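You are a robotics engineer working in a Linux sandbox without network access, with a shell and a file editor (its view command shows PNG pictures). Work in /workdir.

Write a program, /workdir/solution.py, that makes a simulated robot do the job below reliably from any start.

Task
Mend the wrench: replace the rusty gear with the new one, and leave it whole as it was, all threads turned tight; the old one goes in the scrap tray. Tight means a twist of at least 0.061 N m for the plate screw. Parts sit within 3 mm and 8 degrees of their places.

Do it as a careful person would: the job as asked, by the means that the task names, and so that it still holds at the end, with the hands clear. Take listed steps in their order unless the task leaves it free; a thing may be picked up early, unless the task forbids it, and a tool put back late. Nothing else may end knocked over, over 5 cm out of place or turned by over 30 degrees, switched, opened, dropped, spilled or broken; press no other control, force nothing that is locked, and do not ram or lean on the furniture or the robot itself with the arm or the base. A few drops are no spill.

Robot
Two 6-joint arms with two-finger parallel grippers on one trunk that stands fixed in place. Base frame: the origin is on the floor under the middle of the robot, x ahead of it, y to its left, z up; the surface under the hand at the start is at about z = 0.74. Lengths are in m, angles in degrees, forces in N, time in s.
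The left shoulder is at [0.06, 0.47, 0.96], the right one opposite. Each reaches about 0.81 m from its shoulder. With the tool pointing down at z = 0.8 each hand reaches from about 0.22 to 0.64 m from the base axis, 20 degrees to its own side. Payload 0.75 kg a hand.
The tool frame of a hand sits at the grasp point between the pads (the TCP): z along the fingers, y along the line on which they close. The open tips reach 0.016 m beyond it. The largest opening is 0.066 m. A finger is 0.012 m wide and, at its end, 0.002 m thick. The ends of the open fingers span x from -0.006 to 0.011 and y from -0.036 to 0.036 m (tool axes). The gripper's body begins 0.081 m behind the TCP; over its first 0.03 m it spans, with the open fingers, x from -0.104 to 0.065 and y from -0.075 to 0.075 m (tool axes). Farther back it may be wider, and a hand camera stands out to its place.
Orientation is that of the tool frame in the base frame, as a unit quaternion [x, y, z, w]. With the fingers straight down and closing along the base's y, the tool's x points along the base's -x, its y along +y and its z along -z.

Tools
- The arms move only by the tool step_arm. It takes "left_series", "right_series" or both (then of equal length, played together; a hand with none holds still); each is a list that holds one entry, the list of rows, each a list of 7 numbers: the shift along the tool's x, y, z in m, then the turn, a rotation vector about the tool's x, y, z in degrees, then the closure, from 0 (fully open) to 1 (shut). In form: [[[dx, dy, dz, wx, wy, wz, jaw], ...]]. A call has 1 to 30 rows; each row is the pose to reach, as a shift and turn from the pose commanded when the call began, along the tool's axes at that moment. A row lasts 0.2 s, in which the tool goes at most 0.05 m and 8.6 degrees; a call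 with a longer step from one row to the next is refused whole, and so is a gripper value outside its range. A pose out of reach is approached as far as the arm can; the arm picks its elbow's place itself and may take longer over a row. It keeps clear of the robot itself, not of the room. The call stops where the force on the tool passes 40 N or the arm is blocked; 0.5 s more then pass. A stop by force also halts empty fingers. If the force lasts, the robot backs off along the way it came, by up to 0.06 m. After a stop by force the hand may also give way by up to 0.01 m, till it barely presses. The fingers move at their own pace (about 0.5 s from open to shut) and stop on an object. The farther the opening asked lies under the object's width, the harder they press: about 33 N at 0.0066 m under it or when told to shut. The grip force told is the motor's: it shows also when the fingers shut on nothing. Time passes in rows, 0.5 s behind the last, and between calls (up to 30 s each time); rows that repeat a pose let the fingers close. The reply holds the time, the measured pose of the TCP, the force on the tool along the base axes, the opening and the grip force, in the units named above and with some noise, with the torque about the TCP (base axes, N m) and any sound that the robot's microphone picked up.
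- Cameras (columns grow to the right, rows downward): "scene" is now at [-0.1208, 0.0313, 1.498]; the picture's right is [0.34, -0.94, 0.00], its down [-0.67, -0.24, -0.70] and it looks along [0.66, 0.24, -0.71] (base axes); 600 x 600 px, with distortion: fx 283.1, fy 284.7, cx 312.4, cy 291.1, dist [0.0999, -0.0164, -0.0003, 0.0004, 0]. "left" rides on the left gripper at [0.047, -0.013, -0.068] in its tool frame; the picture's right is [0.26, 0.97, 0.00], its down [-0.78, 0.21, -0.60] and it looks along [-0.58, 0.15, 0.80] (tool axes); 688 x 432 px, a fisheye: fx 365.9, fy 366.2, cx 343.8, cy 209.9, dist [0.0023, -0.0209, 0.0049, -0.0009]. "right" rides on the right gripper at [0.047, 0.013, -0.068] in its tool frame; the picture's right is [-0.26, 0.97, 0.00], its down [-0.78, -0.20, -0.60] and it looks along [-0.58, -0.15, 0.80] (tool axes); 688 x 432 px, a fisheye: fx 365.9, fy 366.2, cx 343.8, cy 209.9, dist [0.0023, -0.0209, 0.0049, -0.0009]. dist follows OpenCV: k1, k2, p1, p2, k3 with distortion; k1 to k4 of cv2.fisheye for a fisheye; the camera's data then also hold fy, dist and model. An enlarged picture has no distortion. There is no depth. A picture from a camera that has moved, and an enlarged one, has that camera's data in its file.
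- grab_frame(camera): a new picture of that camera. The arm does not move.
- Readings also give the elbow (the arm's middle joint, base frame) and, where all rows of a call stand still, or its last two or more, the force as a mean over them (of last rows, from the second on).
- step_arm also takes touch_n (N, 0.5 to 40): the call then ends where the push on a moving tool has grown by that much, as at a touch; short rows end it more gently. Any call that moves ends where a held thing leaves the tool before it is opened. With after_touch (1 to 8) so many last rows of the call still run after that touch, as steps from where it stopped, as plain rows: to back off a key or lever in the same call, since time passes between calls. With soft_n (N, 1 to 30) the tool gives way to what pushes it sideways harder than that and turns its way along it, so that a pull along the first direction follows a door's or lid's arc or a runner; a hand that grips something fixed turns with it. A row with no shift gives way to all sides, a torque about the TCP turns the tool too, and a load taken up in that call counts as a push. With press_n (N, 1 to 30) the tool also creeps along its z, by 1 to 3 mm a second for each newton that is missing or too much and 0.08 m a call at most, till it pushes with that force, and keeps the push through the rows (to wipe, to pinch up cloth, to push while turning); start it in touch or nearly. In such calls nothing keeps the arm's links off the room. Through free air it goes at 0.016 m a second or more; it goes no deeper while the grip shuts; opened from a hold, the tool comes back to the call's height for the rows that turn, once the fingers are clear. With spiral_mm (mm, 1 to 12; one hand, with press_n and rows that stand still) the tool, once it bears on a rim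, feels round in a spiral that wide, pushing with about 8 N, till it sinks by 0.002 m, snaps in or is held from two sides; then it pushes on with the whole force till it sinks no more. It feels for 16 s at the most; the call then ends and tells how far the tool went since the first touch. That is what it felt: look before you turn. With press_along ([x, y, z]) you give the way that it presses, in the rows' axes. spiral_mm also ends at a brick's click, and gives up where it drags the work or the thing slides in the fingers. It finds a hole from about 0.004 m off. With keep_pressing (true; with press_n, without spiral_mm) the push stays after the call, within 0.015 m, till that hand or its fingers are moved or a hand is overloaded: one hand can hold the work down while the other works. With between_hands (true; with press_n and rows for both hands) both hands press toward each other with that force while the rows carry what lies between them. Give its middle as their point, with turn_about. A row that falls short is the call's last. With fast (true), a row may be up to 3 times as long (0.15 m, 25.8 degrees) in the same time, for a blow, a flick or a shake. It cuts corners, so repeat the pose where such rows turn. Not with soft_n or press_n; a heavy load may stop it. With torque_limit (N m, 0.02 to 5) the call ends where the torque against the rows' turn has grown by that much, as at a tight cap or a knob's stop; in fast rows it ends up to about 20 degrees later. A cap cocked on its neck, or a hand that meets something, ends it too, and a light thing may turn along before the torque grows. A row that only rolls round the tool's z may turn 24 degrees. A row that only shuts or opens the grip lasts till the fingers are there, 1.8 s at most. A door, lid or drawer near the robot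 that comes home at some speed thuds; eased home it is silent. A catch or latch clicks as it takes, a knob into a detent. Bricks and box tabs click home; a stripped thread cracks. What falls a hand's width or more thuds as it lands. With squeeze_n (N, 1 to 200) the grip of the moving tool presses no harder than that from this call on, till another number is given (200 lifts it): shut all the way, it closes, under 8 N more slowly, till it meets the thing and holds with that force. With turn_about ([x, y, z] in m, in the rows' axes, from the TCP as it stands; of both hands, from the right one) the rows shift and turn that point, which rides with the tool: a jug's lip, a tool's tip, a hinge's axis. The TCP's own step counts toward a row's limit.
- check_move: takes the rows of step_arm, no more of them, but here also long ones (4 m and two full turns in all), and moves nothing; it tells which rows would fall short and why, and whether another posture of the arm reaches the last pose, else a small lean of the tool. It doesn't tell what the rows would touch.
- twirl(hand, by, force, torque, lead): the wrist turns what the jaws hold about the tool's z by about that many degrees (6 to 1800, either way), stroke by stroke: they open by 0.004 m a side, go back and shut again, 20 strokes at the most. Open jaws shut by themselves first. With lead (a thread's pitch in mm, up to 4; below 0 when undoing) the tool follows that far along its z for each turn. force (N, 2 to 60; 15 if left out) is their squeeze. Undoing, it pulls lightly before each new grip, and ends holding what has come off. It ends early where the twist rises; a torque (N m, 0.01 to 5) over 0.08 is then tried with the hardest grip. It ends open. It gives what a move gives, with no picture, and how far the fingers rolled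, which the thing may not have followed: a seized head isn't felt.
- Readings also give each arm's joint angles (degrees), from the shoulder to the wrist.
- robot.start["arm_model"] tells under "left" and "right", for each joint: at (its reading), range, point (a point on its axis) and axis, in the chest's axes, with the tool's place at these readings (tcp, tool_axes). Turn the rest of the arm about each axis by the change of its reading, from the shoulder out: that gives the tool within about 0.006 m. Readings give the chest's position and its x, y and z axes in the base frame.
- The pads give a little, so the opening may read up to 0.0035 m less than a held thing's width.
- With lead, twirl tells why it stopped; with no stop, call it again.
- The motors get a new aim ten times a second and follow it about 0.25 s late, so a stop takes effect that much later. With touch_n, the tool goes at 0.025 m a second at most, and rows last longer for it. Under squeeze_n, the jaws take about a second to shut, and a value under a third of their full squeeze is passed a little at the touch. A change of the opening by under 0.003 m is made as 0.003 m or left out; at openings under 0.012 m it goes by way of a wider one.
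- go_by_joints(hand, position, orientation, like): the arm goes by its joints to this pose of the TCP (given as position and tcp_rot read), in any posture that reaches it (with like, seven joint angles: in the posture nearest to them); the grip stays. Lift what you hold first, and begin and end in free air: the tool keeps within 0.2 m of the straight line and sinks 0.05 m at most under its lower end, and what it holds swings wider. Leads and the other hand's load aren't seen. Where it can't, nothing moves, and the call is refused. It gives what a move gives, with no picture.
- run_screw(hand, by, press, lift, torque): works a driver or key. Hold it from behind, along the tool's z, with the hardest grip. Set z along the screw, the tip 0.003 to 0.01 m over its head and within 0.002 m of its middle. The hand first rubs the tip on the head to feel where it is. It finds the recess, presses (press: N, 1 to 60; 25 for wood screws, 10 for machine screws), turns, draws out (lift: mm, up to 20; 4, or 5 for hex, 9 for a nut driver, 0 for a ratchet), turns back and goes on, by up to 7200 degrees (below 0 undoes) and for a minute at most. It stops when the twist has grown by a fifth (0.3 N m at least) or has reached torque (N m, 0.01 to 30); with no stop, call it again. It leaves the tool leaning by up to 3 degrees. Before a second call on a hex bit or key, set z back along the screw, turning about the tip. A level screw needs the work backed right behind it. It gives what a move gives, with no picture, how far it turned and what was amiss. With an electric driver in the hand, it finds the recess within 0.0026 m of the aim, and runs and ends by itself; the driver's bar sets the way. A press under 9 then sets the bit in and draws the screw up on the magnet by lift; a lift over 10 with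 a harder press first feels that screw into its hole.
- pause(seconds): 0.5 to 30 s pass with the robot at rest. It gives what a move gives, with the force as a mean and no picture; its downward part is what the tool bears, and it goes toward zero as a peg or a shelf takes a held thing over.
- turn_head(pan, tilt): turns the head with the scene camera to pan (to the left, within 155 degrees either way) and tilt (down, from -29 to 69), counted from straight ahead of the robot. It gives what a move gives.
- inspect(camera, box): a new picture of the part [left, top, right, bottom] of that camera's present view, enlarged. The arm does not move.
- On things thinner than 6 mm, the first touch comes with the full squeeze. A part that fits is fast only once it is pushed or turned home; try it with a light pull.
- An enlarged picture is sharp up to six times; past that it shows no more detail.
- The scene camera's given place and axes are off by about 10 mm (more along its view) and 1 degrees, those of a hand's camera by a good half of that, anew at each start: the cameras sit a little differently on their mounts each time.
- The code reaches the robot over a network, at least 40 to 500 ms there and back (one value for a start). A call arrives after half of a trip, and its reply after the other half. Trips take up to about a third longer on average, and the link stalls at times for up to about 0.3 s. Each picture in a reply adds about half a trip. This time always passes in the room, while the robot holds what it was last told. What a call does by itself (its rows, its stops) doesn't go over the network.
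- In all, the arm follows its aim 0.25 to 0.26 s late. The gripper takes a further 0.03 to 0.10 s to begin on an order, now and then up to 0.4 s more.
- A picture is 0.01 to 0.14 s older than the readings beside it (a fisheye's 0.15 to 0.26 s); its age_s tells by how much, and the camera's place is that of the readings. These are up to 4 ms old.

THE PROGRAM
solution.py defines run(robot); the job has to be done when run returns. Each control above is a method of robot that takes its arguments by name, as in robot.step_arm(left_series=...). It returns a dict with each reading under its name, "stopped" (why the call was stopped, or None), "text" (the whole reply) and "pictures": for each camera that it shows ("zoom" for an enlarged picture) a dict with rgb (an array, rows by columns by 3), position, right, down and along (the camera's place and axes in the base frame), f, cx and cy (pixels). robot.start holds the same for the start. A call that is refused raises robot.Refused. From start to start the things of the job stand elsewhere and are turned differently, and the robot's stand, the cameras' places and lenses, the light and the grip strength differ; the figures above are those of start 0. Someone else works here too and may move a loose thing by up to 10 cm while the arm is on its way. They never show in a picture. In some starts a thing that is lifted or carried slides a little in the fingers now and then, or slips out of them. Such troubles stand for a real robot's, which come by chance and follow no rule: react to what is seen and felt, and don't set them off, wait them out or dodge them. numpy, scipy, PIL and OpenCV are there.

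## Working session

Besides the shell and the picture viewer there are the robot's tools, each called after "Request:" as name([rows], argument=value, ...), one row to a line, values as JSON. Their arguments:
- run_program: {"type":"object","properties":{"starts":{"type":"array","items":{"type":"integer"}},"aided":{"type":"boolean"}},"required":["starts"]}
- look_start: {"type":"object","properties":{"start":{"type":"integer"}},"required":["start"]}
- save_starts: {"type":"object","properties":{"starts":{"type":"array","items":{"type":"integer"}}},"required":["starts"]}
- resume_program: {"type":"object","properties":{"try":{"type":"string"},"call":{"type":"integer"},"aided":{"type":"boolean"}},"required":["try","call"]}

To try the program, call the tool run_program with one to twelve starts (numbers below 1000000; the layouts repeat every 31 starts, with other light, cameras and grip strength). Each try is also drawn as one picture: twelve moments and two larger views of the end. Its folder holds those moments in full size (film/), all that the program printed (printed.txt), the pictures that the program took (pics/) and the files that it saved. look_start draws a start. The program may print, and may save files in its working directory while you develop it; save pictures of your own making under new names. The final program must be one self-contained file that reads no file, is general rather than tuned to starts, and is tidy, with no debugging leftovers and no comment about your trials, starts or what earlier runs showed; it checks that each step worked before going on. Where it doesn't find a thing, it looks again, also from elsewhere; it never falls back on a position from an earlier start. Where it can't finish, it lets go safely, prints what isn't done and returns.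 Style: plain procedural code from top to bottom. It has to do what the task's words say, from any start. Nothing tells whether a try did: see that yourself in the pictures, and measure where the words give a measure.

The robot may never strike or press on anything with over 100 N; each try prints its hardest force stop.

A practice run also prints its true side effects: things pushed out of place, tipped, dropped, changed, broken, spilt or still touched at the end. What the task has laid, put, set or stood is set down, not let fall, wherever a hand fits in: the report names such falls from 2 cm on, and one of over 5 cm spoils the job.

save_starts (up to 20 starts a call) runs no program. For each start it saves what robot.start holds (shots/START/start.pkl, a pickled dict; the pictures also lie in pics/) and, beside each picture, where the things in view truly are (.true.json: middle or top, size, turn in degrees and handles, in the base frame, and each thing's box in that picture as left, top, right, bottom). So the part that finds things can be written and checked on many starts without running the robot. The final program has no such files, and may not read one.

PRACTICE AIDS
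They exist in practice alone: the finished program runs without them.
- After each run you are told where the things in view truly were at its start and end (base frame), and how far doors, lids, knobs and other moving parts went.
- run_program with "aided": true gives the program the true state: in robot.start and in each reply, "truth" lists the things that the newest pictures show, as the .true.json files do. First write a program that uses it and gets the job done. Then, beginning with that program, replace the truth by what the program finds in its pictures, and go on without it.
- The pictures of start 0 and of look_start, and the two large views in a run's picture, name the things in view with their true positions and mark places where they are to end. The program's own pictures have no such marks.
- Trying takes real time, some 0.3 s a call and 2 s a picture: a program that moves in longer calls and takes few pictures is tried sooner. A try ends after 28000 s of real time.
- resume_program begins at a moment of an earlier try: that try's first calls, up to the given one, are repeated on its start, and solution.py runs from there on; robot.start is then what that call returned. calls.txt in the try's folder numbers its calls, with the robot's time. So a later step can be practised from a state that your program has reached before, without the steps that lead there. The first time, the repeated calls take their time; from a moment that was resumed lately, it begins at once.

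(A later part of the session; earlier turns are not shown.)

```bash
cd /workdir && cat src/h_job.py
```

```text
# ---------------------------------------------------------------- finding and moving things

def pinches(point, yaws, width, fault, slant=0):
    """Ways to pinch a thing: the pose of the pads on it, its width there, and how poor a hold that is."""
    slanted = frame(axes=turn([0, -slant * DEG, 0]))
    return [(upright(np.array(point) * MM, yaw) @ slanted, width * MM, fault) for yaw in yaws]


def end_pinches(height, length):
    """Ways to pinch a thing that lies on its side by its two ends."""
    return [(yawed(yaw) @ frame(UP * height * MM, turn([tilt * DEG, 0, 0])), length * MM, 50)
            for yaw in (-90, 90) for tilt in (-90, 90)]


def spots(places, yaw=0):
    return [frame([x * MM, y * MM, 0]) @ yawed(yaw) for x, y in places]


PAD, PLAY = np.array([2, 0, 11]) * MM, 12 * MM
PINCHES = {"lever": (pinches([0, 0, 7.5], [90], 12.8, 0) + pinches([0, 0, 7.5], [-90, 60, -60, 120, -120], 12.8, 5)
                     + pinches([0, -9, 7], [0, 180], 30.5, 5) + end_pinches(6.5, 12.5)),
           "plate": pinches([0, 0, 11], [-90], 34.2, 0) + pinches([0, 0, 11], range(-60, 270, 30), 34.2, 5),
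           **dict.fromkeys(SCREWS, pinches([0, 0, 2.2], range(0, 360, 6), 7, 0, slant=42)
                           + pinches([0, 0, 2.2], range(0, 360, 6), 7, 0.5, slant=50) + end_pinches(-4, 16)),
           **dict.fromkeys(GEARS, pinches([0, 0, 43], range(-90, 270, 90), 18.6, 0)
                           + pinches([0, 0, 11], range(0, 360, 10), 43, 5))}
# Where things may be put aside. The plate's screws hang free if it lies on the two rails, or over the board's edge.
SPOTS = {"lever": spots([(-70, -70), (-65, -105), (-65, -140), (-75, 40), (0, 100)]),
         "plate": [frame(np.array([-80, 148, 8]) * MM), *spots([(-87, 60), (-87, -60), (-87, 0), (-87, 225)], -90)],
         **dict.fromkeys(SCREWS, spots([(-70, 45), (-5, 110), (-60, 215)], -155)),
         **dict.fromkeys(GEARS, spots([(0, 100), (-75, 55), (60, 100), (-10, 170), (-75, -70)]))}
# How high over its seat a part first meets the wrench.
ENTRIES = {"lever": 10 * MM, "plate": 27 * MM, "new gear": 22 * MM}


def wake(robot):
    cell.robot, cell.reading, cell.board = robot, robot.start, None
    cell.arms = {hand: arm_of(robot.start, hand) for hand in ("left", "right")}
    cell.command = {hand: read_pose(hand) for hand in cell.arms}
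    cell.jaw = {hand: 0.0 for hand in cell.arms}
    cell.mount = inverse(read_pose()) @ told_camera(robot.start["pictures"]["left"])
    cell.slack, cell.heard = SLACK.copy(), set()
    cell.places = {"board": (None, frame()), "body": (None, frame())}
    cell.places.update({name: (on, frame(place)) for name, (on, place) in SEATS.items() if name != "new gear"})


def stand_back(hand):
    send(hand, [upright([0.27, 0.42 if hand == "left" else -0.42, 1.0], 0)])


def survey():
    """Find the board, and learn from several views of it where the left hand truly is."""
    stand_back("right")
    stand_back("left")
    for pan, tilt in ((0, 52), (20, 45), (-20, 45)):
        order("turn_head", pan=pan, tilt=tilt)
        board = find_board()
        if board is not None:
            break
    else:
        raise Unfinished("the work board was not found")
    cell.board = frame(board[:3, 3], turn(UP * turn_vector(board)[2]))
    cell.errors, cell.error_doubt = 0 * ERROR_SIZES, np.diag(ERROR_SIZES ** 2)
    cell.sightings, cell.trim = [], np.zeros(3)
    glide(upright([0, 0.09, 0.16], -90), 50 * MM)
    look_at_fingers()
    set_jaws(WIDEST)
    look()
    for *place, yaw in ((-0.02, 0.09, 0.14, -170), (0, 0.01, 0.11, -90), (-0.02, 0, 0.11, 0), (0, -0.03, 0.095, 90)):
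        glide(upright(place, yaw))
        look([0, -0.015, 0.02], 0.07)


def view_from(yaw, place, radius=0.05, doubts=None):
    """Look at a place from one side, with the fingers out of the way."""
    travel(upright([*place[:2], 0.05 + radius], yaw) @ frame([0.015, 0, 0]), WIDEST)
    return look([*place[:2], 0.025], radius, doubts)


def likely_places(name):
    """Where a thing was last, then where the cameras show its tint."""
    if name in cell.places:
        yield middle_of(name)
    yield from (pose[:3, 3] for pose in patches(name, cell.views[0] if name in cell.places else cell.overview)[:2])
    travel(upright([-0.05, 0.15, 0.2], 0))
    stand_back("left")
    if find_board() is not None:
        yield from (pose[:3, 3] for pose in patches(name, cell.overview)[:3])
    for place in ([-0.03, 0.18], [-0.06, -0.05], [0.06, 0.08], [0.07, -0.08]):
        view_from(0, place, 0.15)
        yield from (pose[:3, 3] for pose in patches(name, cell.views[0])[:2])


def make_out(name, place, sides):
    """Look at a place from so many sides at least; returns whether the thing lies there, in any attitude."""
    views, found = [], False
    for yaw in (0, -90, -170, 90):
        if not found:
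            view_from(yaw, place, {"tray": 0.09, "plate": 0.07, **dict.fromkeys(SCREWS, 0.045)}.get(name, 0.06))
            views.append(cell.views[-1])
            found = len(views) >= sides and recognise(name, place, views[-sides:])
    if not found and name in SEATS:
        guesses = [seat_of(name) @ yawed(yaw) for yaw in range(-30, 60, 15)] + tumbled_guesses(name, views, place)
        found = identify(name, None, guesses, spread(1.5, 4), views)
    if found and name == "lever":
        poses = [place_of(name), place_of(name) @ frame(UP * 13.3 * MM, turn([0, np.pi, 0]))]
        cell.places[name] = (None, min(poses, key=lambda pose: socket_contrast(pose, views)))
    return found


def find(name, sides=2):
    """Find how a loose thing lies."""
    if not any(make_out(name, place, sides) for place in likely_places(name)):
        raise Unfinished(f"the {name} was not found")
    if name in SEATS and np.linalg.norm(gap(seat_of(name), place_of(name))[:3]) < 1.5 * MM:
        attach(name, SEATS[name][0])


def find_ball(name):
    """Turn a gear's frame so that the detent ball of its drive faces along -y."""
    pose = place_of(name)
    contrasts = np.full(4, np.nan)
    for side in (45, 225, 135, 315):
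        yaw = heading(pose) + side
        if abs(roll_for(upright(pose[:3, 3], yaw))) < 170 * DEG and not (contrasts > 0.055).any():
            if name in view_from(yaw, pose[:3, 3], 0.045, {name: flat(1, 1)}):
                contrasts = np.fmax(contrasts, ball_contrasts(name))
    on, pose = cell.places[name]
    cell.places[name] = (on, pose @ yawed(90 * np.argmax(np.nan_to_num(contrasts, nan=0.04))))


def grips_for(name):
    """The ways to grip a thing as it lies, with the jaws closing level; those that hold it squarest come first."""
    grips = []
    for pinch, size, fault in PINCHES[name]:
        _, across, along, place = (place_of(name) @ pinch)[:3].T
        level, slope = upright(place, heading(place_of(name) @ pinch)), np.arcsin(min(abs(across[2]), 1))
        if slope > 25 * DEG or fault and not is_loose(name):
            continue
        square = np.arctan2(along @ level[:3, 0], along @ level[:3, 2])
        leans = sorted(np.arange(-45, 46, 3) * DEG, key=lambda lean: abs(lean - square))
        tools = [level @ frame(axes=turn([0, lean, 0])) @ frame([5 * MM * min(lean, 0), 0, 0] - PAD) for lean in leans]
        for lean, tool, lack in zip(leans, tools, lacking(tools, size + PLAY, MM, [name])):
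            if lack < 4 * MM and within_reach(tool):
                grips.append({"tool": raised(tool, max(lack, 0)), "pinch": pinch, "size": size,
                              "fault": fault + (abs(lean - square) + slope) // (3 * DEG)})
                break
    if not grips:
        raise Unfinished(f"the {name} lies where the fingers cannot grip it")
    return sorted(grips, key=lambda grip: grip["fault"])


def look_at_load():
    """Find how the held thing lies in the fingers."""
    name = held()
    lever = moved_over(cell.places[name][1][:3, 3] - TIPS)
    doubts = {screw: flat(0.6, 0) for screw in SCREWS if cell.places[screw][0] == name}
    for doubt in (spread([1, 0.2, 1], [0.4, 2, 1]), spread([4, 0.3, 4], [0.6, 8, 2]),
                  spread([8, 0.3, 8], [0.6, 20, 2])):
        if name in look(middle_of(name), 0.05, {name: lever @ doubt @ lever.T, **doubts}):
            return True
    return False


def hangs_straight(within):
    return look_at_load() and cell.places[held()][1][2, 2] < -np.cos(within)


def prepare(name):
    """See how a thing lies and that it is free, and where the tall loose things are that it has to pass."""
    if name == "plate" and not is_loose(name):
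        undo_screws()
    for tall in ("tray", "new gear"):
        if tall != name and is_loose(tall):
            find(tall, sides=1)
    if is_loose(name):
        find(name)
        if name == "new gear" and place_of(name)[2, 2] > 0.9:
            find_ball(name)


def take(name):
    """Grip a thing and lift it off what it is on; returns whether the grip is the proper one."""
    for attempt in range(6):
        prepare(name)
        grips = grips_for(name)
        grip = grips[attempt // 2 % len(grips)]
        hold = inverse(place_of(name)) @ grip["tool"]
        travel(grip["tool"], grip["size"] + PLAY)
        if name not in look(middle_of(name), 0.05, {name: flat(1, 2)}) and is_loose(name):
            continue
        goal, hover, was = place_of(name) @ hold, tool_pose(), cell.places[name]
        centre(goal, 1.5 * MM)
        if lower(goal) or miss(goal)[2] > -2 * MM:
            centre(goal, MM)
            lift(raised(goal, -2 * MM), pace=3 * MM)
            set_jaws(0)
            if abs(opening() - grip["size"]) < 2 * MM:
                take_hold(name, grip["pinch"])
                if draw_off(name, was[0] is None):
                    return grip["fault"] < 2
                cell.places[name] = was
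        set_jaws(grip["size"] + PLAY)
        lift(hover)
    raise Unfinished(f"the {name} could not be taken")


def take_hold(name, pinch):
    """Note that the thing is in the hand, squared up between the pads."""
    pose = inverse(tool_pose()) @ place_of(name) @ pinch
    pose = frame(pose[:3, 3] * [1, 0, 1], turn(np.cross(pose[:3, 1], [0, 1, 0])) @ pose[:3, :3])
    cell.places[name], cell.grip, cell.heard = ("hand", pose @ inverse(pinch)), opening(), set()
    cell.places.update({screw: (name, frame(SEATS[screw][1])) for screw in SCREWS if name == "plate"})


def pull_off():
    """Pull ever harder till the gripped part pops off, while the right hand holds the wrench down by its handle."""
    start, width = tool_pose(), WIDEST
    handle = place_of("body") @ frame([0, -135 * MM, 7 * MM], turn([30 * DEG, 0, 0])) @ upright([0, 0, 0], -90)
    handle = frame((read_pose() - board_pose() @ start)[:3, 3]) @ board_pose() @ handle @ frame(-TIPS)
    try:
        send("right", [raised(handle, 110 * MM), raised(handle, 35 * MM)], width, hold=1)
        for height in np.arange(22, -60, -4) * MM:
            if (read_pose("right") - handle)[2, 3] < 0 or push("right") > 8:
                width = 0
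            if push("right") < 17 or cell.jaw["right"] < 1:
                send("right", [raised(handle, height)], width, hold=2)
        for _ in range(16):
            if "pop" not in cell.heard and miss(start)[2] > -6 * MM and not cell.reading["stopped"]:
                steer(start, 0, force=-3.5)
    finally:
        pressing, resting = ((pose - handle)[2, 3] for pose in (cell.command["right"], read_pose("right")))
        send("right", [raised(handle, height) for height in np.linspace(pressing, resting + 2 * MM, 6)], hold=1)
        send("right", [cell.command["right"]], WIDEST, hold=3)
        send("right", [raised(handle, 110 * MM)])
        stand_back("right")


def draw_off(name, loose):
    """Raise what the fingers have gripped; returns whether it came away."""
    start = tool_pose()
    clear = raised(start, lacking([start], opening())[0] - MARGIN + 5 * MM)
    if name == "lever" and not loose:
        pull_off()
    if lift(clear, force=22 if name in GEARS else 13):
        return True
    lower(start)
    return False


def release(name, on, pose):
    """Let the held thing go, which now lies on the other at this pose, and rise clear of it."""
    cell.places[name] = (on, pose)
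    relax()
    set_jaws(cell.grip + PLAY)
    lift(raised(tool_pose(), 8 * MM))


def set_down(name, pose):
    """Stand the held thing, which hangs over this pose, there; returns whether it met the top at the right height."""
    goal = pose @ inverse(cell.places[name][1])
    lower(raised(goal, 4 * MM))
    centre(goal, MM)
    lower(raised(goal, -5 * MM), force=4.5, pace=2 * MM)
    if miss(goal)[2] < -7 * MM:
        return False
    release(name, None, pose)
    return True


def stance(name, spot):
    """The most upright pose (for a screw, the flattest) in which the hand can put its load at this spot, or None."""
    hold = cell.places[name][1]
    askew = np.arctan2(hold[0, 2], -hold[2, 2])
    askew -= np.sign(askew) * np.arccos(LYING[2, 2]) * (name in SCREWS)
    yaws = heading(tool_pose()) + np.array(sorted(range(-180, 180, 30), key=abs))
    for lean in np.linspace(1, 0, 10) * np.clip(askew, -45 * DEG, 45 * DEG):
        hanging = frame(axes=(DOWN @ frame(axes=turn([0, lean, 0])) @ hold)[:3, :3])
        hanging = raised(hanging, -carry(hanging, corners_of(name))[:, 2].min())
        lengthwise = np.arctan2(hanging[1, 2], hanging[0, 2]) / DEG
        for yaw in [-heading(hanging)] if name == "plate" else [-lengthwise] if name in SCREWS else yaws:
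            pose = spot @ yawed(yaw) @ hanging
            if within_reach(pose @ inverse(hold)) and lacking([pose @ inverse(hold)], opening(), 0)[0] < 2.5 * MM:
                return pose
    return None


def crowding(name, spot):
    """How many of a row of ever wider margins round a thing at this spot hold something else."""
    points = carry(spot, corners_of(name))
    return sum(skyline(points, margin * MM, ["board"]).max() > 0 for margin in (0, 5, 10, 15, 20, 28))


def park(name):
    """Put the held thing aside, where it has room."""
    for spot in sorted(SPOTS[name], key=lambda spot: crowding(name, spot)):
        pose = stance(name, spot)
        if pose is not None:
            travel(pose @ inverse(cell.places[name][1]))
            look_at_load()
            pose = stance(name, spot)
        if pose is not None and set_down(name, pose):
            return True
    raise Unfinished(f"no free place was found for the {name}")


def scrap(name):
    """Stand the held thing in the tray; returns whether that worked."""
    def floor():
        return frame(carry(place_of("tray"), UP * 4 * MM)) @ yawed(90)

    travel(floor() @ inverse(cell.places[name][1]))
    if not hangs_straight(15 * DEG) or "tray" not in look(middle_of("tray"), 0.12, {"tray": flat(3, 4)}):
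        return False
    return set_down(name, floor()) and name in view_from(0, middle_of(name), 0.06, {name: flat(1.5, 2)})


def seat(name):
    """Feed the held part into its place in the wrench, feeling round for the way in; returns whether it sits there."""
    def goal(height, aside=(0, 0)):
        return leaned(seat_of(name) @ frame([*aside, height]) @ inverse(cell.places[name][1]))

    entry = ENTRIES[name]
    travel(goal(entry))
    for aside in np.vstack([[0, 0], [0, 0], disc(0.8 * MM, 6), disc(1.5 * MM, 6)]):
        if not hangs_straight(5 * DEG):
            return False
        lower(goal(entry + 3 * MM, aside))
        centre(goal(0, aside), 0.4 * MM)
        for height in (entry - 4 * MM, 10 * MM, 0) if name == "plate" else (entry - 4 * MM, 0):
            lower(goal(height - MM, aside), force=4.5, pace=2 * MM)
            centre(goal(0, aside), 0.6 * MM)
        if name == "lever" and miss(goal(0))[2] > -6 * MM:
            for _ in range(16):
                if "snap" not in cell.heard and push() < 33:
                    steer(goal(0, aside), 0, force=3)
        if "snap" in cell.heard if name == "lever" else miss(goal(0))[2] > -1.8 * MM:
            release(name, SEATS[name][0], frame(SEATS[name][1]))
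            return sits(name)
        lift(goal(entry + 4 * MM))
    return False


def sits(name):
    """Look whether a part is in its place in the wrench."""
    if name not in view_from(0, middle_of(name), 0.06, {name: flat(0.5, 1)}):
        attach(name, None)
        find(name)
    return not is_loose(name)


def move(name, put):
    """Take a thing and put it somewhere. If it slips out of the fingers or lies askew in them, begin again."""
    for _ in range(12):
        try:
            if take(name) and put(name):
                return
            if held():
                park(name)
        except Dropped:
            cell.places[name] = (None, frame(place_of(name)[:3, 3] * [1, 1, 0]) @ yawed(heading(place_of(name))))
            glide(raised(tool_pose(), CLEAR))
    raise Unfinished(f"the {name} could not be moved")


def in_tray(name):
    return "tray" in cell.places and np.linalg.norm((middle_of(name) - middle_of("tray"))[:2]) < 45 * MM


def scrap_gear():
    """Put the rusty gear in the tray. If it has slipped in there and cannot be gripped, it may stay as it lies."""
    try:
        move("rusty gear", scrap)
    except Unfinished:
        if held() or not in_tray("rusty gear"):
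            raise


# ---------------------------------------------------------------- the screws

PITCH, THREAD, SHANK, TIGHT = 0.7 * MM, 5.1 * MM, 12.5 * MM, 0.061
SCREW_OPENING, STROKE_HEIGHT, STROKE = 16 * MM, 49.9 * MM, 255


def inspect_screws():
    """Find, from two sides or more, how the screws and the pawl's stem stand; returns the screws that are missing."""
    views, unseen = [], SCREWS
    for yaw in (0, 90, -170, 45):
        travel(upright([0, -0.045, 0.088], yaw) @ frame([0.015, 0, 0]), WIDEST)
        if "plate" in look([0, -0.042, 0.036], 0.035, {"plate": flat(0.5, 0.7)}):
            views.append(cell.views[-1])
        if len(views) > 1:
            identify("pawl", "body", [frame(STEM) @ yawed(yaw) for yaw in (-10, 0, 10)], flat(0.7, 4), views)
            unseen = [name for name in unseen
                      if not identify(name, "plate", screw_guesses(name), spread(0.8, 4), views[-2:])]
        if not unseen:
            break
    if len(views) < 2:
        raise Unfinished("the plate is not on the wrench")
    return unseen


def screw_guesses(name):
    """The poses of a screw that stands in its hole, leans in it, or leans on its rim."""
    hole = SEATS[name][1]
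    leanings = ((2, 7.3, 10, 6), (2, 7.3, 20, 10), (3.7, 12.5, 13, 6), (3.7, 12.5, 26, 10), (3.7, 12.5, 39, 14))
    return [*(frame(hole + UP * height * MM) for height in (0, 2.5, 5, 8.5)),
            *(frame(hole - UP * depth * MM, turn([*axis, 0])) @ frame(UP * length * MM)
              for depth, length, lean, count in leanings for axis in disc(lean * DEG, count))]


def height_of(name):
    """How far a screw's head stands over the plate."""
    return (cell.places[name][1][:3, 3] - SEATS[name][1])[2]


def lean_of(name):
    """How far a screw's head stands aside from its hole."""
    return (carry(place_of(name), UP * 2 * MM) - seat_of(name)[:3, 3])[:2]


def is_perched(name):
    """Whether a screw's tip has missed the mouth of its thread."""
    return carry(place_of(name), -UP * 12.5 * MM)[2] > BODY_TOP - 1.8 * MM


def screw_grip(name, wrist, height):
    """The pose of the tool that holds a screw's head with the wrist rolled to this angle."""
    place = np.r_[carry(place_of("body"), SEATS[name][1])[:2], height]
    return leaned(upright(place, wrist - roll_for(upright(place, 0)) / DEG) @ frame([-2 * MM, 0, 0]))


def reach_screw(name, sense):
    """Bring the open fingers round a screw's head, ready to turn it in this sense; returns whether they got there.

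    The jaws will shut along the arm's reach, the way in which the hand is least steady.
    """
    goal = screw_grip(name, 90 * sense, STROKE_HEIGHT)
    if np.linalg.norm(miss(goal)[:2]) > 10 * MM or miss(goal)[2] < -15 * MM:
        travel(raised(goal, 24 * MM), SCREW_OPENING + 2 * np.linalg.norm(lean_of(name)))
    else:
        lift(screw_grip(name, read_angles()[5] / DEG, STROKE_HEIGHT + 5 * MM))
        roll(read_angles()[5] / DEG - 90 * sense, SCREW_OPENING)
    for _ in range(3):
        centre(goal, 1.5 * MM)
        if miss(goal)[2] > -0.8 * MM or push() > 9:
            break
        lower(goal, pace=2.5 * MM)
    return miss(goal)[2] > -2 * MM


def stroke(name, sense, **options):
    """Take a new grip on a screw's head and turn it; returns whether it went freely all the way."""
    if not reach_screw(name, sense):
        return False
    free = not roll(sense * STROKE, 0, **options) and 5 * MM < opening() < 9 * MM
    set_jaws(SCREW_OPENING)
    return free


def stand_up(name):
    """Pinch a screw that leans on the rim of its hole upright, so that it drops in."""
    lean = lean_of(name)
    wrist = (roll_for(upright(seat_of(name)[:3, 3], np.arctan2(lean[1], lean[0]) / DEG + 90)) / DEG + 90) % 180 - 90
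    goal = screw_grip(name, wrist, 55 * MM)
    travel(raised(goal, 16 * MM), SCREW_OPENING + 2 * np.linalg.norm(lean))
    centre(goal, MM)
    lower(goal, pace=2.5 * MM)
    centre(goal)
    set_jaws(0)
    set_jaws(SCREW_OPENING)


def stick_in(name):
    """Stand the held screw in its hole, feeling round for the way in; returns whether it went in."""
    def goal(height, aside=(0, 0)):
        hole = (seat_of(name)[:3, 3] + carry(place_of("body"), SEATS[name][1] + UP * BODY_TOP)) / 2
        tool = inverse(cell.places[name][1])
        return frame(hole + [*aside, height]) @ yawed(20 - heading(tool)) @ tool

    travel(upright([*tool_pose()[:2, 3], 0.06], heading(tool_pose())))
    travel(upright([*seat_of(name)[:2, 3], 0.08], 20))
    if not look_at_load() or not within_reach(goal(SHANK)):
        return False
    travel(goal(SHANK))
    for attempt, aside in enumerate(np.vstack([[0, 0], [0, 0], disc(0.9 * MM, 5), disc(1.8 * MM, 8)])):
        lower(goal(SHANK + 4 * MM, aside), force=7)
        if not look_at_load():
            return False
        centre(goal(0, aside), 0.4 * MM)
        for height in (SHANK - 2 * MM, THREAD, THREAD):
            lower(goal(height, aside), force=6, pace=2 * MM)
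            centre(goal(0, aside), 0.4 * MM)
        if miss(goal(SHANK))[2] > (5.3 if attempt < 7 else 2.5) * MM:
            release(name, "plate", frame(SEATS[name][1] + UP * THREAD))
            return True
        lift(goal(SHANK + 3 * MM))
    return False


def straighten_screws():
    """Stand both screws upright in their holes, fetching any that has fallen out; returns whether they are."""
    for _ in range(10):
        missing = inspect_screws()
        perched = [name for name in SCREWS if is_perched(name)]
        if missing:
            attach(missing[0], None)
            move(missing[0], stick_in)
        elif perched:
            stand_up(perched[0])
        else:
            return True
    return False


def undo_screws():
    """Turn both screws out of their threads; they stay standing in the plate."""
    owed = dict.fromkeys(SCREWS, THREAD)
    for _ in range(9):
        straighten_screws()
        fast = [name for name in SCREWS if owed[name] > 0 or height_of(name) < THREAD - 0.9 * MM]
        if not fast:
            return
        for name in fast:
            owed[name] = THREAD + 0.3 * MM - min(height_of(name), 4.6 * MM)
            while owed[name] > 0 and stroke(name, -1):
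                owed[name] -= PITCH * STROKE / 360
    raise Unfinished("the plate's screws did not come loose")


def drive_home(name):
    """Run a screw down till, twice in a row, it stops the hand or the fingers slip off it."""
    free = []
    while len(free) < 14 and free[-2:] != [False, False]:
        free.append(stroke(name, 1, torque_limit=0.04))


def twists(count, width):
    """Set the jaws and roll on in so many small steps; returns the torque read against each."""
    set_jaws(width)
    torques = []
    for _ in range(count):
        play("left", [[0, 0, 0, 0, 0, 2.5], [0, 0, 0, 0, 0, 5]], cell.command["left"] @ yawed(5))
        torques.append(-read_pose()[:3, 2] @ cell.reading["left_wrist_torque"])
    return torques


def twist_borne(name):
    """Twist a screw on slowly till the fingers slip; returns the most that it bore, less the wrist's own friction."""
    if not reach_screw(name, 1):
        return 0
    return np.convolve(twists(14, 0), np.ones(4) / 4).max() - np.mean(twists(6, SCREW_OPENING))


def tighten_screws():
    """Drive both screws home, till each sits on the plate and has twice borne the twist that counts as tight."""
    proofs = dict.fromkeys(SCREWS, 0)
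    for _ in range(7):
        if not straighten_screws():
            move("plate", seat)
            continue
        proofs.update({name: 0 for name in SCREWS if height_of(name) > 1.2 * MM})
        loose = [name for name in SCREWS if proofs[name] < 2]
        if not loose:
            return
        for name in loose:
            drive_home(name)
            for _ in range(3):
                if proofs[name] < 2 and twist_borne(name) >= TIGHT:
                    proofs[name] += 1
    print("Not done: a plate screw has not borne the full twist.")
```

```bash
cd /workdir && cat src/f_arm.py src/e_things.py src/i_run.py
```

```text
# ---------------------------------------------------------------- the robot and its errors
# cell.errors holds the left arm's joint offsets and sag, its camera's mount and the board's pose.
# A joint only moves once its command leads it by cell.slack, give or take its FRICTION.

cell = SimpleNamespace()
OFFSET, SAG, MOUNT, PLACE = (slice(i, i + 6) for i in (0, 6, 12, 18))
ERROR_SIZES = np.r_[np.array([2, 2, 2, 2.5, 2, 2.5, 0.01, 1, 1, 1, 1, 0.01]) * DEG,
                    np.full(3, 6 * MM), np.full(3, 0.7 * DEG), np.full(3, 15 * MM), np.array([0.1, 0.1, 1.5]) * DEG]
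SLACK = np.array([0, -0.7, 0.25, 0.25, -0.47, 0]) * DEG
FRICTION = np.array([0.37, 0.88, 0.6, 0.25, 0.37, 0.45]) * DEG
LAG_PER_NEWTON = np.array([0, 0.1, 0.075, 0, 0, 0]) * DEG
JOINT_EASE = np.array([0.15, 20, 0.4, 20, 20, 20]) * DEG
STRIDE = np.repeat([8 * MM, 2 * DEG], 3)
WIDEST, CLEAR, MARGIN = 66 * MM, 70 * MM, 14 * MM
TIPS = UP * 16 * MM
DOWN = frame(axes=np.diag([-1.0, 1.0, -1.0]))


class Unfinished(Exception):
    """A step that did not work."""


class Dropped(Exception):
    """The held thing has left the fingers."""


def order(control, **arguments):
    cell.reading = getattr(cell.robot, control)(**arguments)
    cell.heard.update(sound for sound in ("pop", "snap") if sound in cell.reading["text"])
    return cell.reading


def read_pose(hand="left"):
    return frame(cell.reading[hand + "_position"], Rotation.from_quat(cell.reading[hand + "_tcp_rot"]).as_matrix())


def read_angles(hand="left"):
    """The joint readings, their rounding mended with the reading of the tool's pose."""
    angles = np.array(cell.reading[hand + "_joint angles"])[JOINTS] * DEG
    pose, jacobian = forward(cell.arms[hand], angles)
    weighted = jacobian.T * np.repeat([100, 1], 3)
    return angles + np.linalg.solve(weighted @ jacobian + np.eye(6), weighted @ gap(read_pose(hand), pose))


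def read_lag():
    angles = read_angles()
    return angles_for(cell.arms["left"], cell.command["left"], angles) - angles


def opening():
    return cell.reading["left_width"]


def board_pose():
    return nudged(cell.board, cell.errors[PLACE]) @ frame(-cell.trim)


def mount_pose():
    return nudged(cell.mount, cell.errors[MOUNT])


def weight_levers(angles):
    pose, jacobian = forward(cell.arms["left"], angles)
    return jacobian[2] + np.cross(jacobian[3:].T, pose[:3, :3] @ [-0.01, 0, -0.12])[:, 2]


def true_angles(angles):
    return angles + cell.errors[OFFSET] + cell.errors[SAG] * weight_levers(angles)


def tool_pose(angles=None):
    """Where the left tool truly is, in the board's frame."""
    angles = read_angles() if angles is None else angles
    return inverse(board_pose()) @ forward(cell.arms["left"], true_angles(angles))[0]


def angles_at(goal, near):
    """The joint readings that put the left tool at this pose in the board's frame."""
    angles = angles_for(cell.arms["left"], board_pose() @ goal, near)
    return 2 * angles - true_angles(angles)


def moved_over(lever):
    """Turns a step of a rigid body at one point into its step at the point that lies lever from there."""
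    matrix = np.eye(6)
    matrix[:3, 3:] = np.cross(lever, np.eye(3))
    return matrix


def camera_model(angles):
    """The hand camera's pose in the board's frame (in the tool's, without angles) and its slopes by the errors."""
    slopes = np.zeros((6, len(ERROR_SIZES)))
    if angles is None:
        slopes[:, MOUNT] = np.eye(6)
        return mount_pose(), slopes
    tool, jacobian = forward(cell.arms["left"], true_angles(angles))
    camera, board = tool @ mount_pose(), board_pose()
    slopes[:, OFFSET] = moved_over(camera[:3, 3] - tool[:3, 3]) @ jacobian
    slopes[:, SAG] = slopes[:, OFFSET] * weight_levers(angles)
    slopes[:, MOUNT] = np.kron(np.eye(2), tool[:3, :3])
    slopes[:, PLACE] = -moved_over(camera[:3, 3] - board[:3, 3])
    return inverse(board) @ camera, np.kron(np.eye(2), board[:3, :3].T) @ slopes


def calibrate(angles, camera):
    """Add a sighting of the hand camera's pose, and fit the errors to all sightings so far."""
    weight = np.linalg.inv(camera["doubt"] + (spread(0.05, 0.02) if angles is None else spread(0.15, 0.05)))
    cell.sightings.append((angles, camera["pose"], weight))
    for round_ in range(4):
        normal = np.diag(ERROR_SIZES ** -2.0)
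        pull = -normal @ cell.errors
        for angles, pose, weight in cell.sightings:
            expected, slopes = camera_model(angles)
            miss = gap(pose, expected)
            trust = 1 / (1 + miss @ weight @ miss / 25) if round_ else 1
            normal += trust * slopes.T @ weight @ slopes
            pull += trust * slopes.T @ weight @ miss
        cell.error_doubt = np.linalg.inv(normal)
        cell.errors = cell.errors + cell.error_doubt @ pull


# ---------------------------------------------------------------- where things are
# cell.places gives for each thing what it is on (None for the table) and its pose there.

def place_of(name):
    if name in (None, "hand"):
        return tool_pose() if name else frame()
    on, pose = cell.places[name]
    return place_of(on) @ pose


def bottom_of(name):
    """The hand, or the lowest thing of the pile that this one is part of."""
    return bottom_of(cell.places[name][0]) if name != "hand" and cell.places[name][0] else name


def attach(name, on):
    cell.places[name] = (on, inverse(place_of(on)) @ place_of(name))


def seat_of(name):
    return place_of(SEATS[name][0]) @ frame(SEATS[name][1])


def held():
    return next((name for name, (on, _) in cell.places.items() if on == "hand"), None)


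def corners_of(name):
    return np.vstack([part["corners"] for part in solids(SHAPES[name])])


def middle_of(name):
    return carry(place_of(name), corners_of(name).mean(0))


def is_loose(name):
    return name not in cell.places or cell.places[name][0] is None


def ground(points):
    """The height of the board, or of the table, under each point."""
    on_board = (points[..., :2] > MAT_EDGE.min(0) - 8 * MM) & (points[..., :2] < MAT_EDGE.max(0) + 8 * MM)
    return np.where(on_board.all(-1), 0, TABLE_TOP)


def skyline(points, margin, but=()):
    """The height of what stands within the margin of each point, leaving out some things."""
    heights = ground(points)
    for name in cell.places:
        for part in solids(SHAPES[name]) if name not in but and bottom_of(name) != "hand" else []:
            corners = carry(place_of(name), part["corners"])
            sides = ConvexHull(corners[:, :2]).equations
            near = (points[..., :2] @ sides[:, :2].T + sides[:, 2]).max(-1) < margin
            heights[near] = np.maximum(heights[near], corners[:, 2].max())
    return heights


def lacking(poses, width, margin=MARGIN, but=()):
    """How far the tool must rise from each pose till the hand and its load clear everything by the margin."""
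    fingers = [np.linspace(*np.split(shape[0]["corners"], 2), 7).reshape(-1, 3) + [0, side * width / 2, 0]
               for side, shape in FINGERS.items()]
    load = [carry(inverse(tool_pose()) @ place_of(n), corners_of(n)) for n in cell.places if bottom_of(n) == "hand"]
    points = np.array([carry(pose, np.vstack([PALM, *fingers, *load])) for pose in poses])
    return (skyline(points, 0.75 * margin, but) + margin - points[..., 2]).max(1)


def working_point():
    """The foot of what the fingers hold, or else their tips, in the tool's frame."""
    return cell.places[held()][1][:3, 3] if held() else TIPS


# ---------------------------------------------------------------- moving

def upright(place, yaw):
    return frame(place) @ yawed(yaw) @ DOWN


def raised(pose, height):
    return frame(UP * height) @ pose


def leaned(goal):
    """The goal, leaned outward about the fingertips as far as the arm's reach demands."""
    arm, tips = cell.arms["left"], frame(carry(goal, TIPS))
    axis = unit(np.cross(tips[:3, 3] - carry(inverse(board_pose()), arm["point"][1]), UP))
    for angle in np.arange(0, 40, 0.25) * DEG:
        pose = tips @ frame(axes=turn(axis * angle)) @ inverse(tips) @ goal
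        if overreach(arm, board_pose() @ pose) < 0:
            break
    return pose


def play(hand, rows, end, **options):
    """Play the rows, which lead to the end pose; returns why the arm stopped, or None."""
    rows = [[*map(float, row), cell.jaw[hand]] for row in rows]
    stopped = order("step_arm", **{hand + "_series": [rows]}, **options)["stopped"]
    cell.command[hand] = end
    if stopped or "out of reach" in cell.reading["text"] or np.linalg.norm(gap(end, read_pose(hand))[3:]) > 15 * DEG:
        cell.command[hand] = read_pose(hand)
        cell.slack *= hand != "left"
    if hand == "left" and held() and opening() < cell.grip - 4 * MM:
        raise Dropped
    return stopped


def send(hand, poses, width=None, hold=0):
    """Command these poses of the base frame in turn; returns why the arm stopped, or None."""
    if width is not None:
        cell.jaw[hand] = 1 - width / WIDEST
    path, last = [], cell.command[hand]
    for pose in poses + poses[-1:] * hold:
        step = gap(pose, last)
        count = int(max(np.linalg.norm(step[:3]) / 0.045, np.linalg.norm(step[3:]) / (8.3 * DEG))) + 1
        path += [nudged(last, step * (i + 1) / count) for i in range(count)]
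        last = pose
    for part in (path[first:first + 20] for first in range(0, len(path), 20)):
        steps = [inverse(cell.command[hand]) @ pose for pose in part]
        if play(hand, [np.r_[step[:3, 3], turn_vector(step) / DEG] for step in steps], part[-1]):
            break
    return cell.reading["stopped"]


def set_jaws(width):
    send("left", [cell.command["left"]], width)


def relax():
    """Ease the command to where no joint is about to slip."""
    send("left", [forward(cell.arms["left"], read_angles() + cell.slack)[0]])


def roll(degrees, width, **options):
    """Set the jaws, then roll the left wrist; a positive roll tightens a screw."""
    cell.jaw["left"] = 1 - width / WIDEST
    turns = np.r_[np.linspace(0, degrees, int(abs(degrees) / 23.9) + 2), degrees]
    return play("left", [[0, 0, 0, 0, 0, t] for t in turns], cell.command["left"] @ yawed(degrees), **options)


def roll_for(goal):
    """The wrist's roll at this pose of the tool in the board's frame."""
    arm, goal = cell.arms["left"], board_pose() @ goal
    out = goal[:3, 3] - arm["point"][0]
    return np.angle(-(goal[0, 0] + 1j * goal[1, 0]) / (out[0] + 1j * out[1])) - cell.errors[OFFSET][5]


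def within_reach(goal):
    """Whether the left arm can take this pose, clear of the trunk, of a straight wrist and of the ends of its roll."""
    pose = board_pose() @ goal
    if overreach(cell.arms["left"], pose) > 0 or carry(pose, PALM - 0.09 * UP)[:, 0].min() < 0.15:
        return False
    angles = angles_at(goal, np.r_[read_angles()[:3], 0, 70 * DEG, roll_for(goal)])
    return abs(angles[3]) < 75 * DEG and angles[4] > 15 * DEG and abs(angles[5]) < 165 * DEG


def push(hand="left"):
    """The upward force that a hand reads, the joints' friction included."""
    return cell.reading.get(hand + "_mean force", cell.reading[hand + "_contact_force"])[2]


def note_slack(moved):
    """Learn the slack of the joints that have just moved freely, by these angles."""
    if not cell.reading["stopped"] and -11 < push() < 4.5:
        cell.slack += 0.5 * (np.abs(moved) > 0.25 * DEG) * (read_lag() - np.sign(moved) * FRICTION - cell.slack)


def way(goal):
    """The left tool's poses from where it is straight to a goal in the board's frame."""
    start = tool_pose()
    step = gap(goal, start)
    yaw = turn_vector(goal @ inverse(start))[2]
    yaw += 2 * np.pi * np.round((roll_for(goal) - read_angles()[5] - yaw) / (2 * np.pi))
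    step[3:] = turn_vector(yawed(-yaw / DEG) @ goal @ inverse(start))
    pace = 12 * MM if held() else 25 * MM
    count = int(max(np.linalg.norm(step[:3]) / pace, abs(yaw) / (7.5 * DEG), np.linalg.norm(step[3:]) / (5 * DEG))) + 1
    return [nudged(nudged(start, step * part), np.r_[0, 0, 0, 0, 0, yaw * part])
            for part in np.r_[np.arange(count), count - 0.25, count] / count]


def follow(poses, width=None):
    """Move the left tool along a way, allowing for the joints' friction."""
    angles, lag, commands = read_angles(), read_lag(), []
    for pose in poses[1:]:
        before, angles = angles, angles_at(pose, angles)
        share = np.clip(np.abs(angles - before) / (0.3 * DEG), 0, 1)
        lag += share * (cell.slack + np.sign(angles - before) * FRICTION - lag)
        commands.append(forward(cell.arms["left"], angles + lag)[0])
    send("left", commands, width, hold=1)
    note_slack(angles - before)


def glide(goal, width=None):
    follow(way(leaned(goal)), width)


def travel(goal, width=None):
    """Go to the goal, or as near above it as is safe, passing over all that is in the way. A load is carried low."""
    for least in (0 if held() else CLEAR, 2 * CLEAR):
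        poses = way(leaned(goal))
        heights = np.array([carry(pose, TIPS)[2] for pose in poses])
        lack = np.maximum(lacking(poses, width or opening()), 0)
        level = np.maximum(heights + maximum_filter1d(lack, 3), least)
        rises = np.minimum(np.maximum.accumulate(level), np.maximum.accumulate(level[::-1])[::-1]) - heights
        arch = [leaned(raised(pose, rise)) for pose, rise in zip(poses, rises)]
        if rises[0] > 4 * MM:
            glide(arch[0])
        follow(arch, width)
        if np.linalg.norm(miss(arch[-1])[:3]) < 15 * MM:
            if rises[-1] > lack[-1] + 4 * MM:
                glide(raised(poses[-1], lack[-1]))
            return


def miss(goal):
    """The step from the tool to the goal, taken at the working point."""
    return gap(goal @ frame(working_point()), tool_pose() @ frame(working_point()))


def steer(goal, rise, force=0.0):
    """One small step: the tool rises (or sinks) by so much, presses harder by force, and makes for the goal's axis.

    The wrist does most of the sideways work and the shoulder the height, since the big joints stick.
    """
    arm, angles, lag = cell.arms["left"], read_angles(), read_lag()
    step = np.clip(miss(goal), -STRIDE, STRIDE)
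    step[2] = rise
    tool, jacobian = forward(arm, true_angles(angles))
    jacobian = np.kron(np.eye(2), board_pose()[:3, :3].T) @ moved_over(tool[:3, :3] @ working_point()) @ jacobian
    weighted = jacobian.T @ np.linalg.inv(spread(0.1, 0.5))
    change = np.linalg.solve(weighted @ jacobian + np.diag(JOINT_EASE ** -2.0), weighted @ step)
    lag[3:] = cell.slack[3:] = np.clip(0.7 * cell.slack[3:] + 0.3 * lag[3:], -1.2 * DEG, 1.2 * DEG)
    if rise:
        brink = cell.slack[1] - np.sign(rise) * (FRICTION[1] - 0.25 * DEG)
        lag[1] = min(lag[1], brink) if rise > 0 else max(lag[1], brink)
    send("left", [forward(arm, angles + change + lag + force * LAG_PER_NEWTON)[0]], hold=2)
    note_slack((read_angles() - angles) * (np.arange(6) < 3))


def centre(goal, within=0.5 * MM):
    """Bring the working point onto the goal's axis."""
    for _ in range(4):
        if np.linalg.norm(miss(goal)[:2]) > within:
            steer(goal, 0)


def lower(goal, force=5.5, pace=3 * MM):
    """Sink along the goal's axis; returns whether the tool got there before it met something."""
    for _ in range(40):
        left = -miss(goal)[2]
        if left < 0.5 * MM:
            return True
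        steer(goal, -np.clip(left / 2, min(left, pace), 4 * pace))
        if push() > force or "out of reach" in cell.reading["text"]:
            break
    return False


def lift(goal, pace=8 * MM, force=20):
    """Rise along the goal's axis; returns whether the tool got there without pulling hard."""
    for _ in range(20):
        if miss(goal)[2] < 0:
            return True
        steer(goal, min(pace, miss(goal)[2] + 2 * MM))
        if push() < -force:
            break
    return False


# ---------------------------------------------------------------- the things of the job
# The board's frame has its origin on the mat under the gear's axis; the wrench's handle lies along -y.

MAT_EDGE = oblong(-123, 193, -428.5, 288) * MM
STEM = np.array([0, -29.25, 0]) * MM
TABLE_TOP, BODY_TOP, PLATE_TOP = -12 * MM, 28 * MM, 32 * MM


def block(x0, x1, y0, y1, height):
    return prism(oblong(x0, x1, y0, y1) * MM, 0, height * MM, WARM, WARM, WARM, fillet=0.9 * MM)


def finger(side):
    tip = np.array([[-1.46, -0.06, 16], [8.57, -0.06, 16], [8.57, 1.64, 16], [-1.46, 1.64, 16]])
    root = tip + 40 * np.array([[-0.354, 0.099, -1], [0.115, 0.099, -1], [0.197, 0.446, -1], [-0.354, 0.446, -1]])
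    heel = np.array([[-32, 0, -62], [22, 0, -62], [22, 45, -62], [-32, 45, -62], [18, 26, -30]])
    tip, root, heel = (c * [MM, side * MM, MM] for c in (tip, root, heel))
    normal = unit(np.cross(np.roll(tip, -1, 0) - tip, root - tip))
    normal *= np.sign(np.sum(normal * (tip - tip.mean(0)), 1))[:, None]
    edges = [edge(tip[i], tip[(i + 1) % 4], UP, normal[i], DARK, pitch=0.5 * MM) for i in range(4)]
    edges += [edge(tip[i], root[i], normal[i - 1], normal[i], DARK, pitch=MM) for i in range(4)]
    return [piece(edges, np.vstack([tip, root])), piece([], np.vstack([root, heel]))]


def gear(outline, facet):
    angle = np.arange(96) * np.pi / 48
    zigzag = np.tile([21.77, 20.4], 48)[:, None] * np.stack([np.cos(angle), np.sin(angle)], 1)
    facets = [line_on_top(carry(yawed(yaw), [[out, -6, 0], [out, 6, 0]])[:, :2] * MM, z * MM, facet, 0.75 * MM, False)
              for yaw in (0, 90, 180, 270) for out, z in ((8.15, 55), (9.5, 53.6))]
    top = 54.8 * MM if outline else 53.4 * MM
    return [prism(oblong(-9.5, 9.5, -9.5, 9.5) * MM, 34 * MM, top, outline, outline, fillet=1.5 * MM),
            prism(disc(13.15 * MM, 24), 21.7 * MM, 34 * MM, side=outline),
            prism(disc((21.7 if outline else 20) * MM), 0, 21.2 * MM, side=outline),
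            line_on_top(zigzag * MM, 21.7 * MM, ANY), *facets]


BOARD = [line_on_top(MAT_EDGE, 0, MAT, pitch=8 * MM),
         block(32.65, 43.6, -8, 16, 11), block(-43.6, -32.65, -8, 16, 11), block(-10, 10, 32.7, 42.7, 11),
         block(14.8, 25.5, -247.4, -223.4, 11), block(-25.5, -14.8, -247.4, -223.4, 11),
         block(-10, 10, -282, -272, 11), block(83, 107, -270, -205, 9),
         block(-110, -50, 107, 113, 8), block(-110, -50, 167, 173, 8)]
BODY = [prism(pear(32, 23, 45.1) * MM, 0, BODY_TOP, top=ANY, crease=ANY),
        prism(oblong(-14, 14, -270, -68) * MM, 0, 25 * MM),
        line_on_top(np.roll(oblong(-12.95, 12.95, -35.9, -24), 1, 0) * MM, BODY_TOP, DARK, closed=False)]
PAWL = [prism(oblong(-2.42, 2.42, -3.6, 3.6) * MM, BODY_TOP, 40.5 * MM, top=ANY, side=ANY, crease=ANY, pitch=0.6 * MM),
        line_on_top(oblong(-1.43, 1.43, -2.62, 2.62) * MM, 42 * MM, ANY, pitch=0.6 * MM)]
PLATE = [prism(pear(30, 21, 45.1) * MM, 0, 4 * MM, top=ANY, foot=ANY), prism(disc(17.5 * MM, 24), 4 * MM, 12 * MM),
         line_on_top(disc(4.75 * MM) + STEM[:2], 4 * MM, ANY, 0.6 * MM), line_on_top(disc(13.75 * MM), 12 * MM, ANY)]
LEVER = [prism(disc(7 * MM), 0.3 * MM, 13 * MM, RED, RED, fillet=0.5 * MM, pitch=MM),
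         prism(np.array([[-2.4, -24.9], [2.4, -24.9], [3.95, -5], [-3.95, -5]]) * MM, 0.3 * MM, 13 * MM, RED, RED,
               fillet=0.5 * MM, pitch=MM)]
SCREW = [prism(disc(4.05 * MM, 32), -0.4 * MM, 4.5 * MM, ANY, ANY, ANY, ANY, fillet=0.4 * MM, pitch=0.5 * MM),
         prism(disc(2.35 * MM, 16), -11.4 * MM, 0, side=ANY, pitch=0.5 * MM),
         prism(disc(1.7 * MM, 16), -12.6 * MM, -11 * MM, foot=ANY, pitch=0.5 * MM),
         line_on_top(disc(2.2 * MM, 24), 4.5 * MM, ANY, 0.5 * MM)]
TRAY = [prism(disc(10 * MM, 16) + np.repeat(oblong(40, -40, 47.5, -47.5) * MM, 4, 0), 0, 28 * MM,
              top=WARM, foot=WARM, fillet=MM, pitch=3 * MM)]
FINGERS = {side: finger(side) for side in (-1, 1)}
PALM = np.vstack([*grid(-104, 66, -78, 79, -68, 13), *grid(20, 70, -37, 12, -52, 12)]) * MM
SHAPES = {"board": BOARD, "body": BODY, "pawl": PAWL, "plate": PLATE, "lever": LEVER, "tray": TRAY,
          "near screw": SCREW, "far screw": SCREW, "rusty gear": gear(ANY, NONE), "new gear": gear(NONE, ANY)}

# What each part of the whole wrench sits on, and where.
SEATS = {"pawl": ("body", STEM), "plate": ("body", UP * BODY_TOP), "lever": ("pawl", UP * PLATE_TOP),
         "rusty gear": ("body", UP * 6 * MM), "new gear": ("body", UP * 6 * MM),
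         "near screw": ("plate", np.array([-12, -50, 4]) * MM), "far screw": ("plate", np.array([12, -50, 4]) * MM)}
SCREWS, GEARS = ("near screw", "far screw"), ("rusty gear", "new gear")
# A screw on its side, with its head toward +x.
LYING = frame(UP * 4.2 * MM, turn([0, 81 * DEG, 0]))


# ---------------------------------------------------------------- the job

STEPS = [("take the lever off", move, "lever", park),
         ("unscrew the plate and take it off", move, "plate", park),
         ("put the rusty gear in the tray", scrap_gear),
         ("fit the new gear", move, "new gear", seat),
         ("put the plate back", move, "plate", seat),
         ("tighten the screws", tighten_screws),
         ("put the lever back", move, "lever", seat)]


def withdraw():
    """Set down what the left hand still holds, and take the hand away."""
    try:
        if held():
            park(held())
    except (Unfinished, Dropped):
        release(held(), None, place_of(held()))
    travel(upright([-0.05, 0.05, 0.16], 0), WIDEST)
    stand_back("left")


def run(robot):
    wake(robot)
    steps = list(STEPS)
    for _ in range(3):
        try:
            survey()
            while steps:
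                _, step, *arguments = steps[0]
                step(*arguments)
                del steps[0]
        except (Unfinished, robot.Refused) as trouble:
            print(f"Trouble: {trouble}.")
        if cell.board is not None:
            withdraw()
        if not steps:
            return
    print(f"Not done: {'; '.join(words for words, *_ in steps)}.")
```

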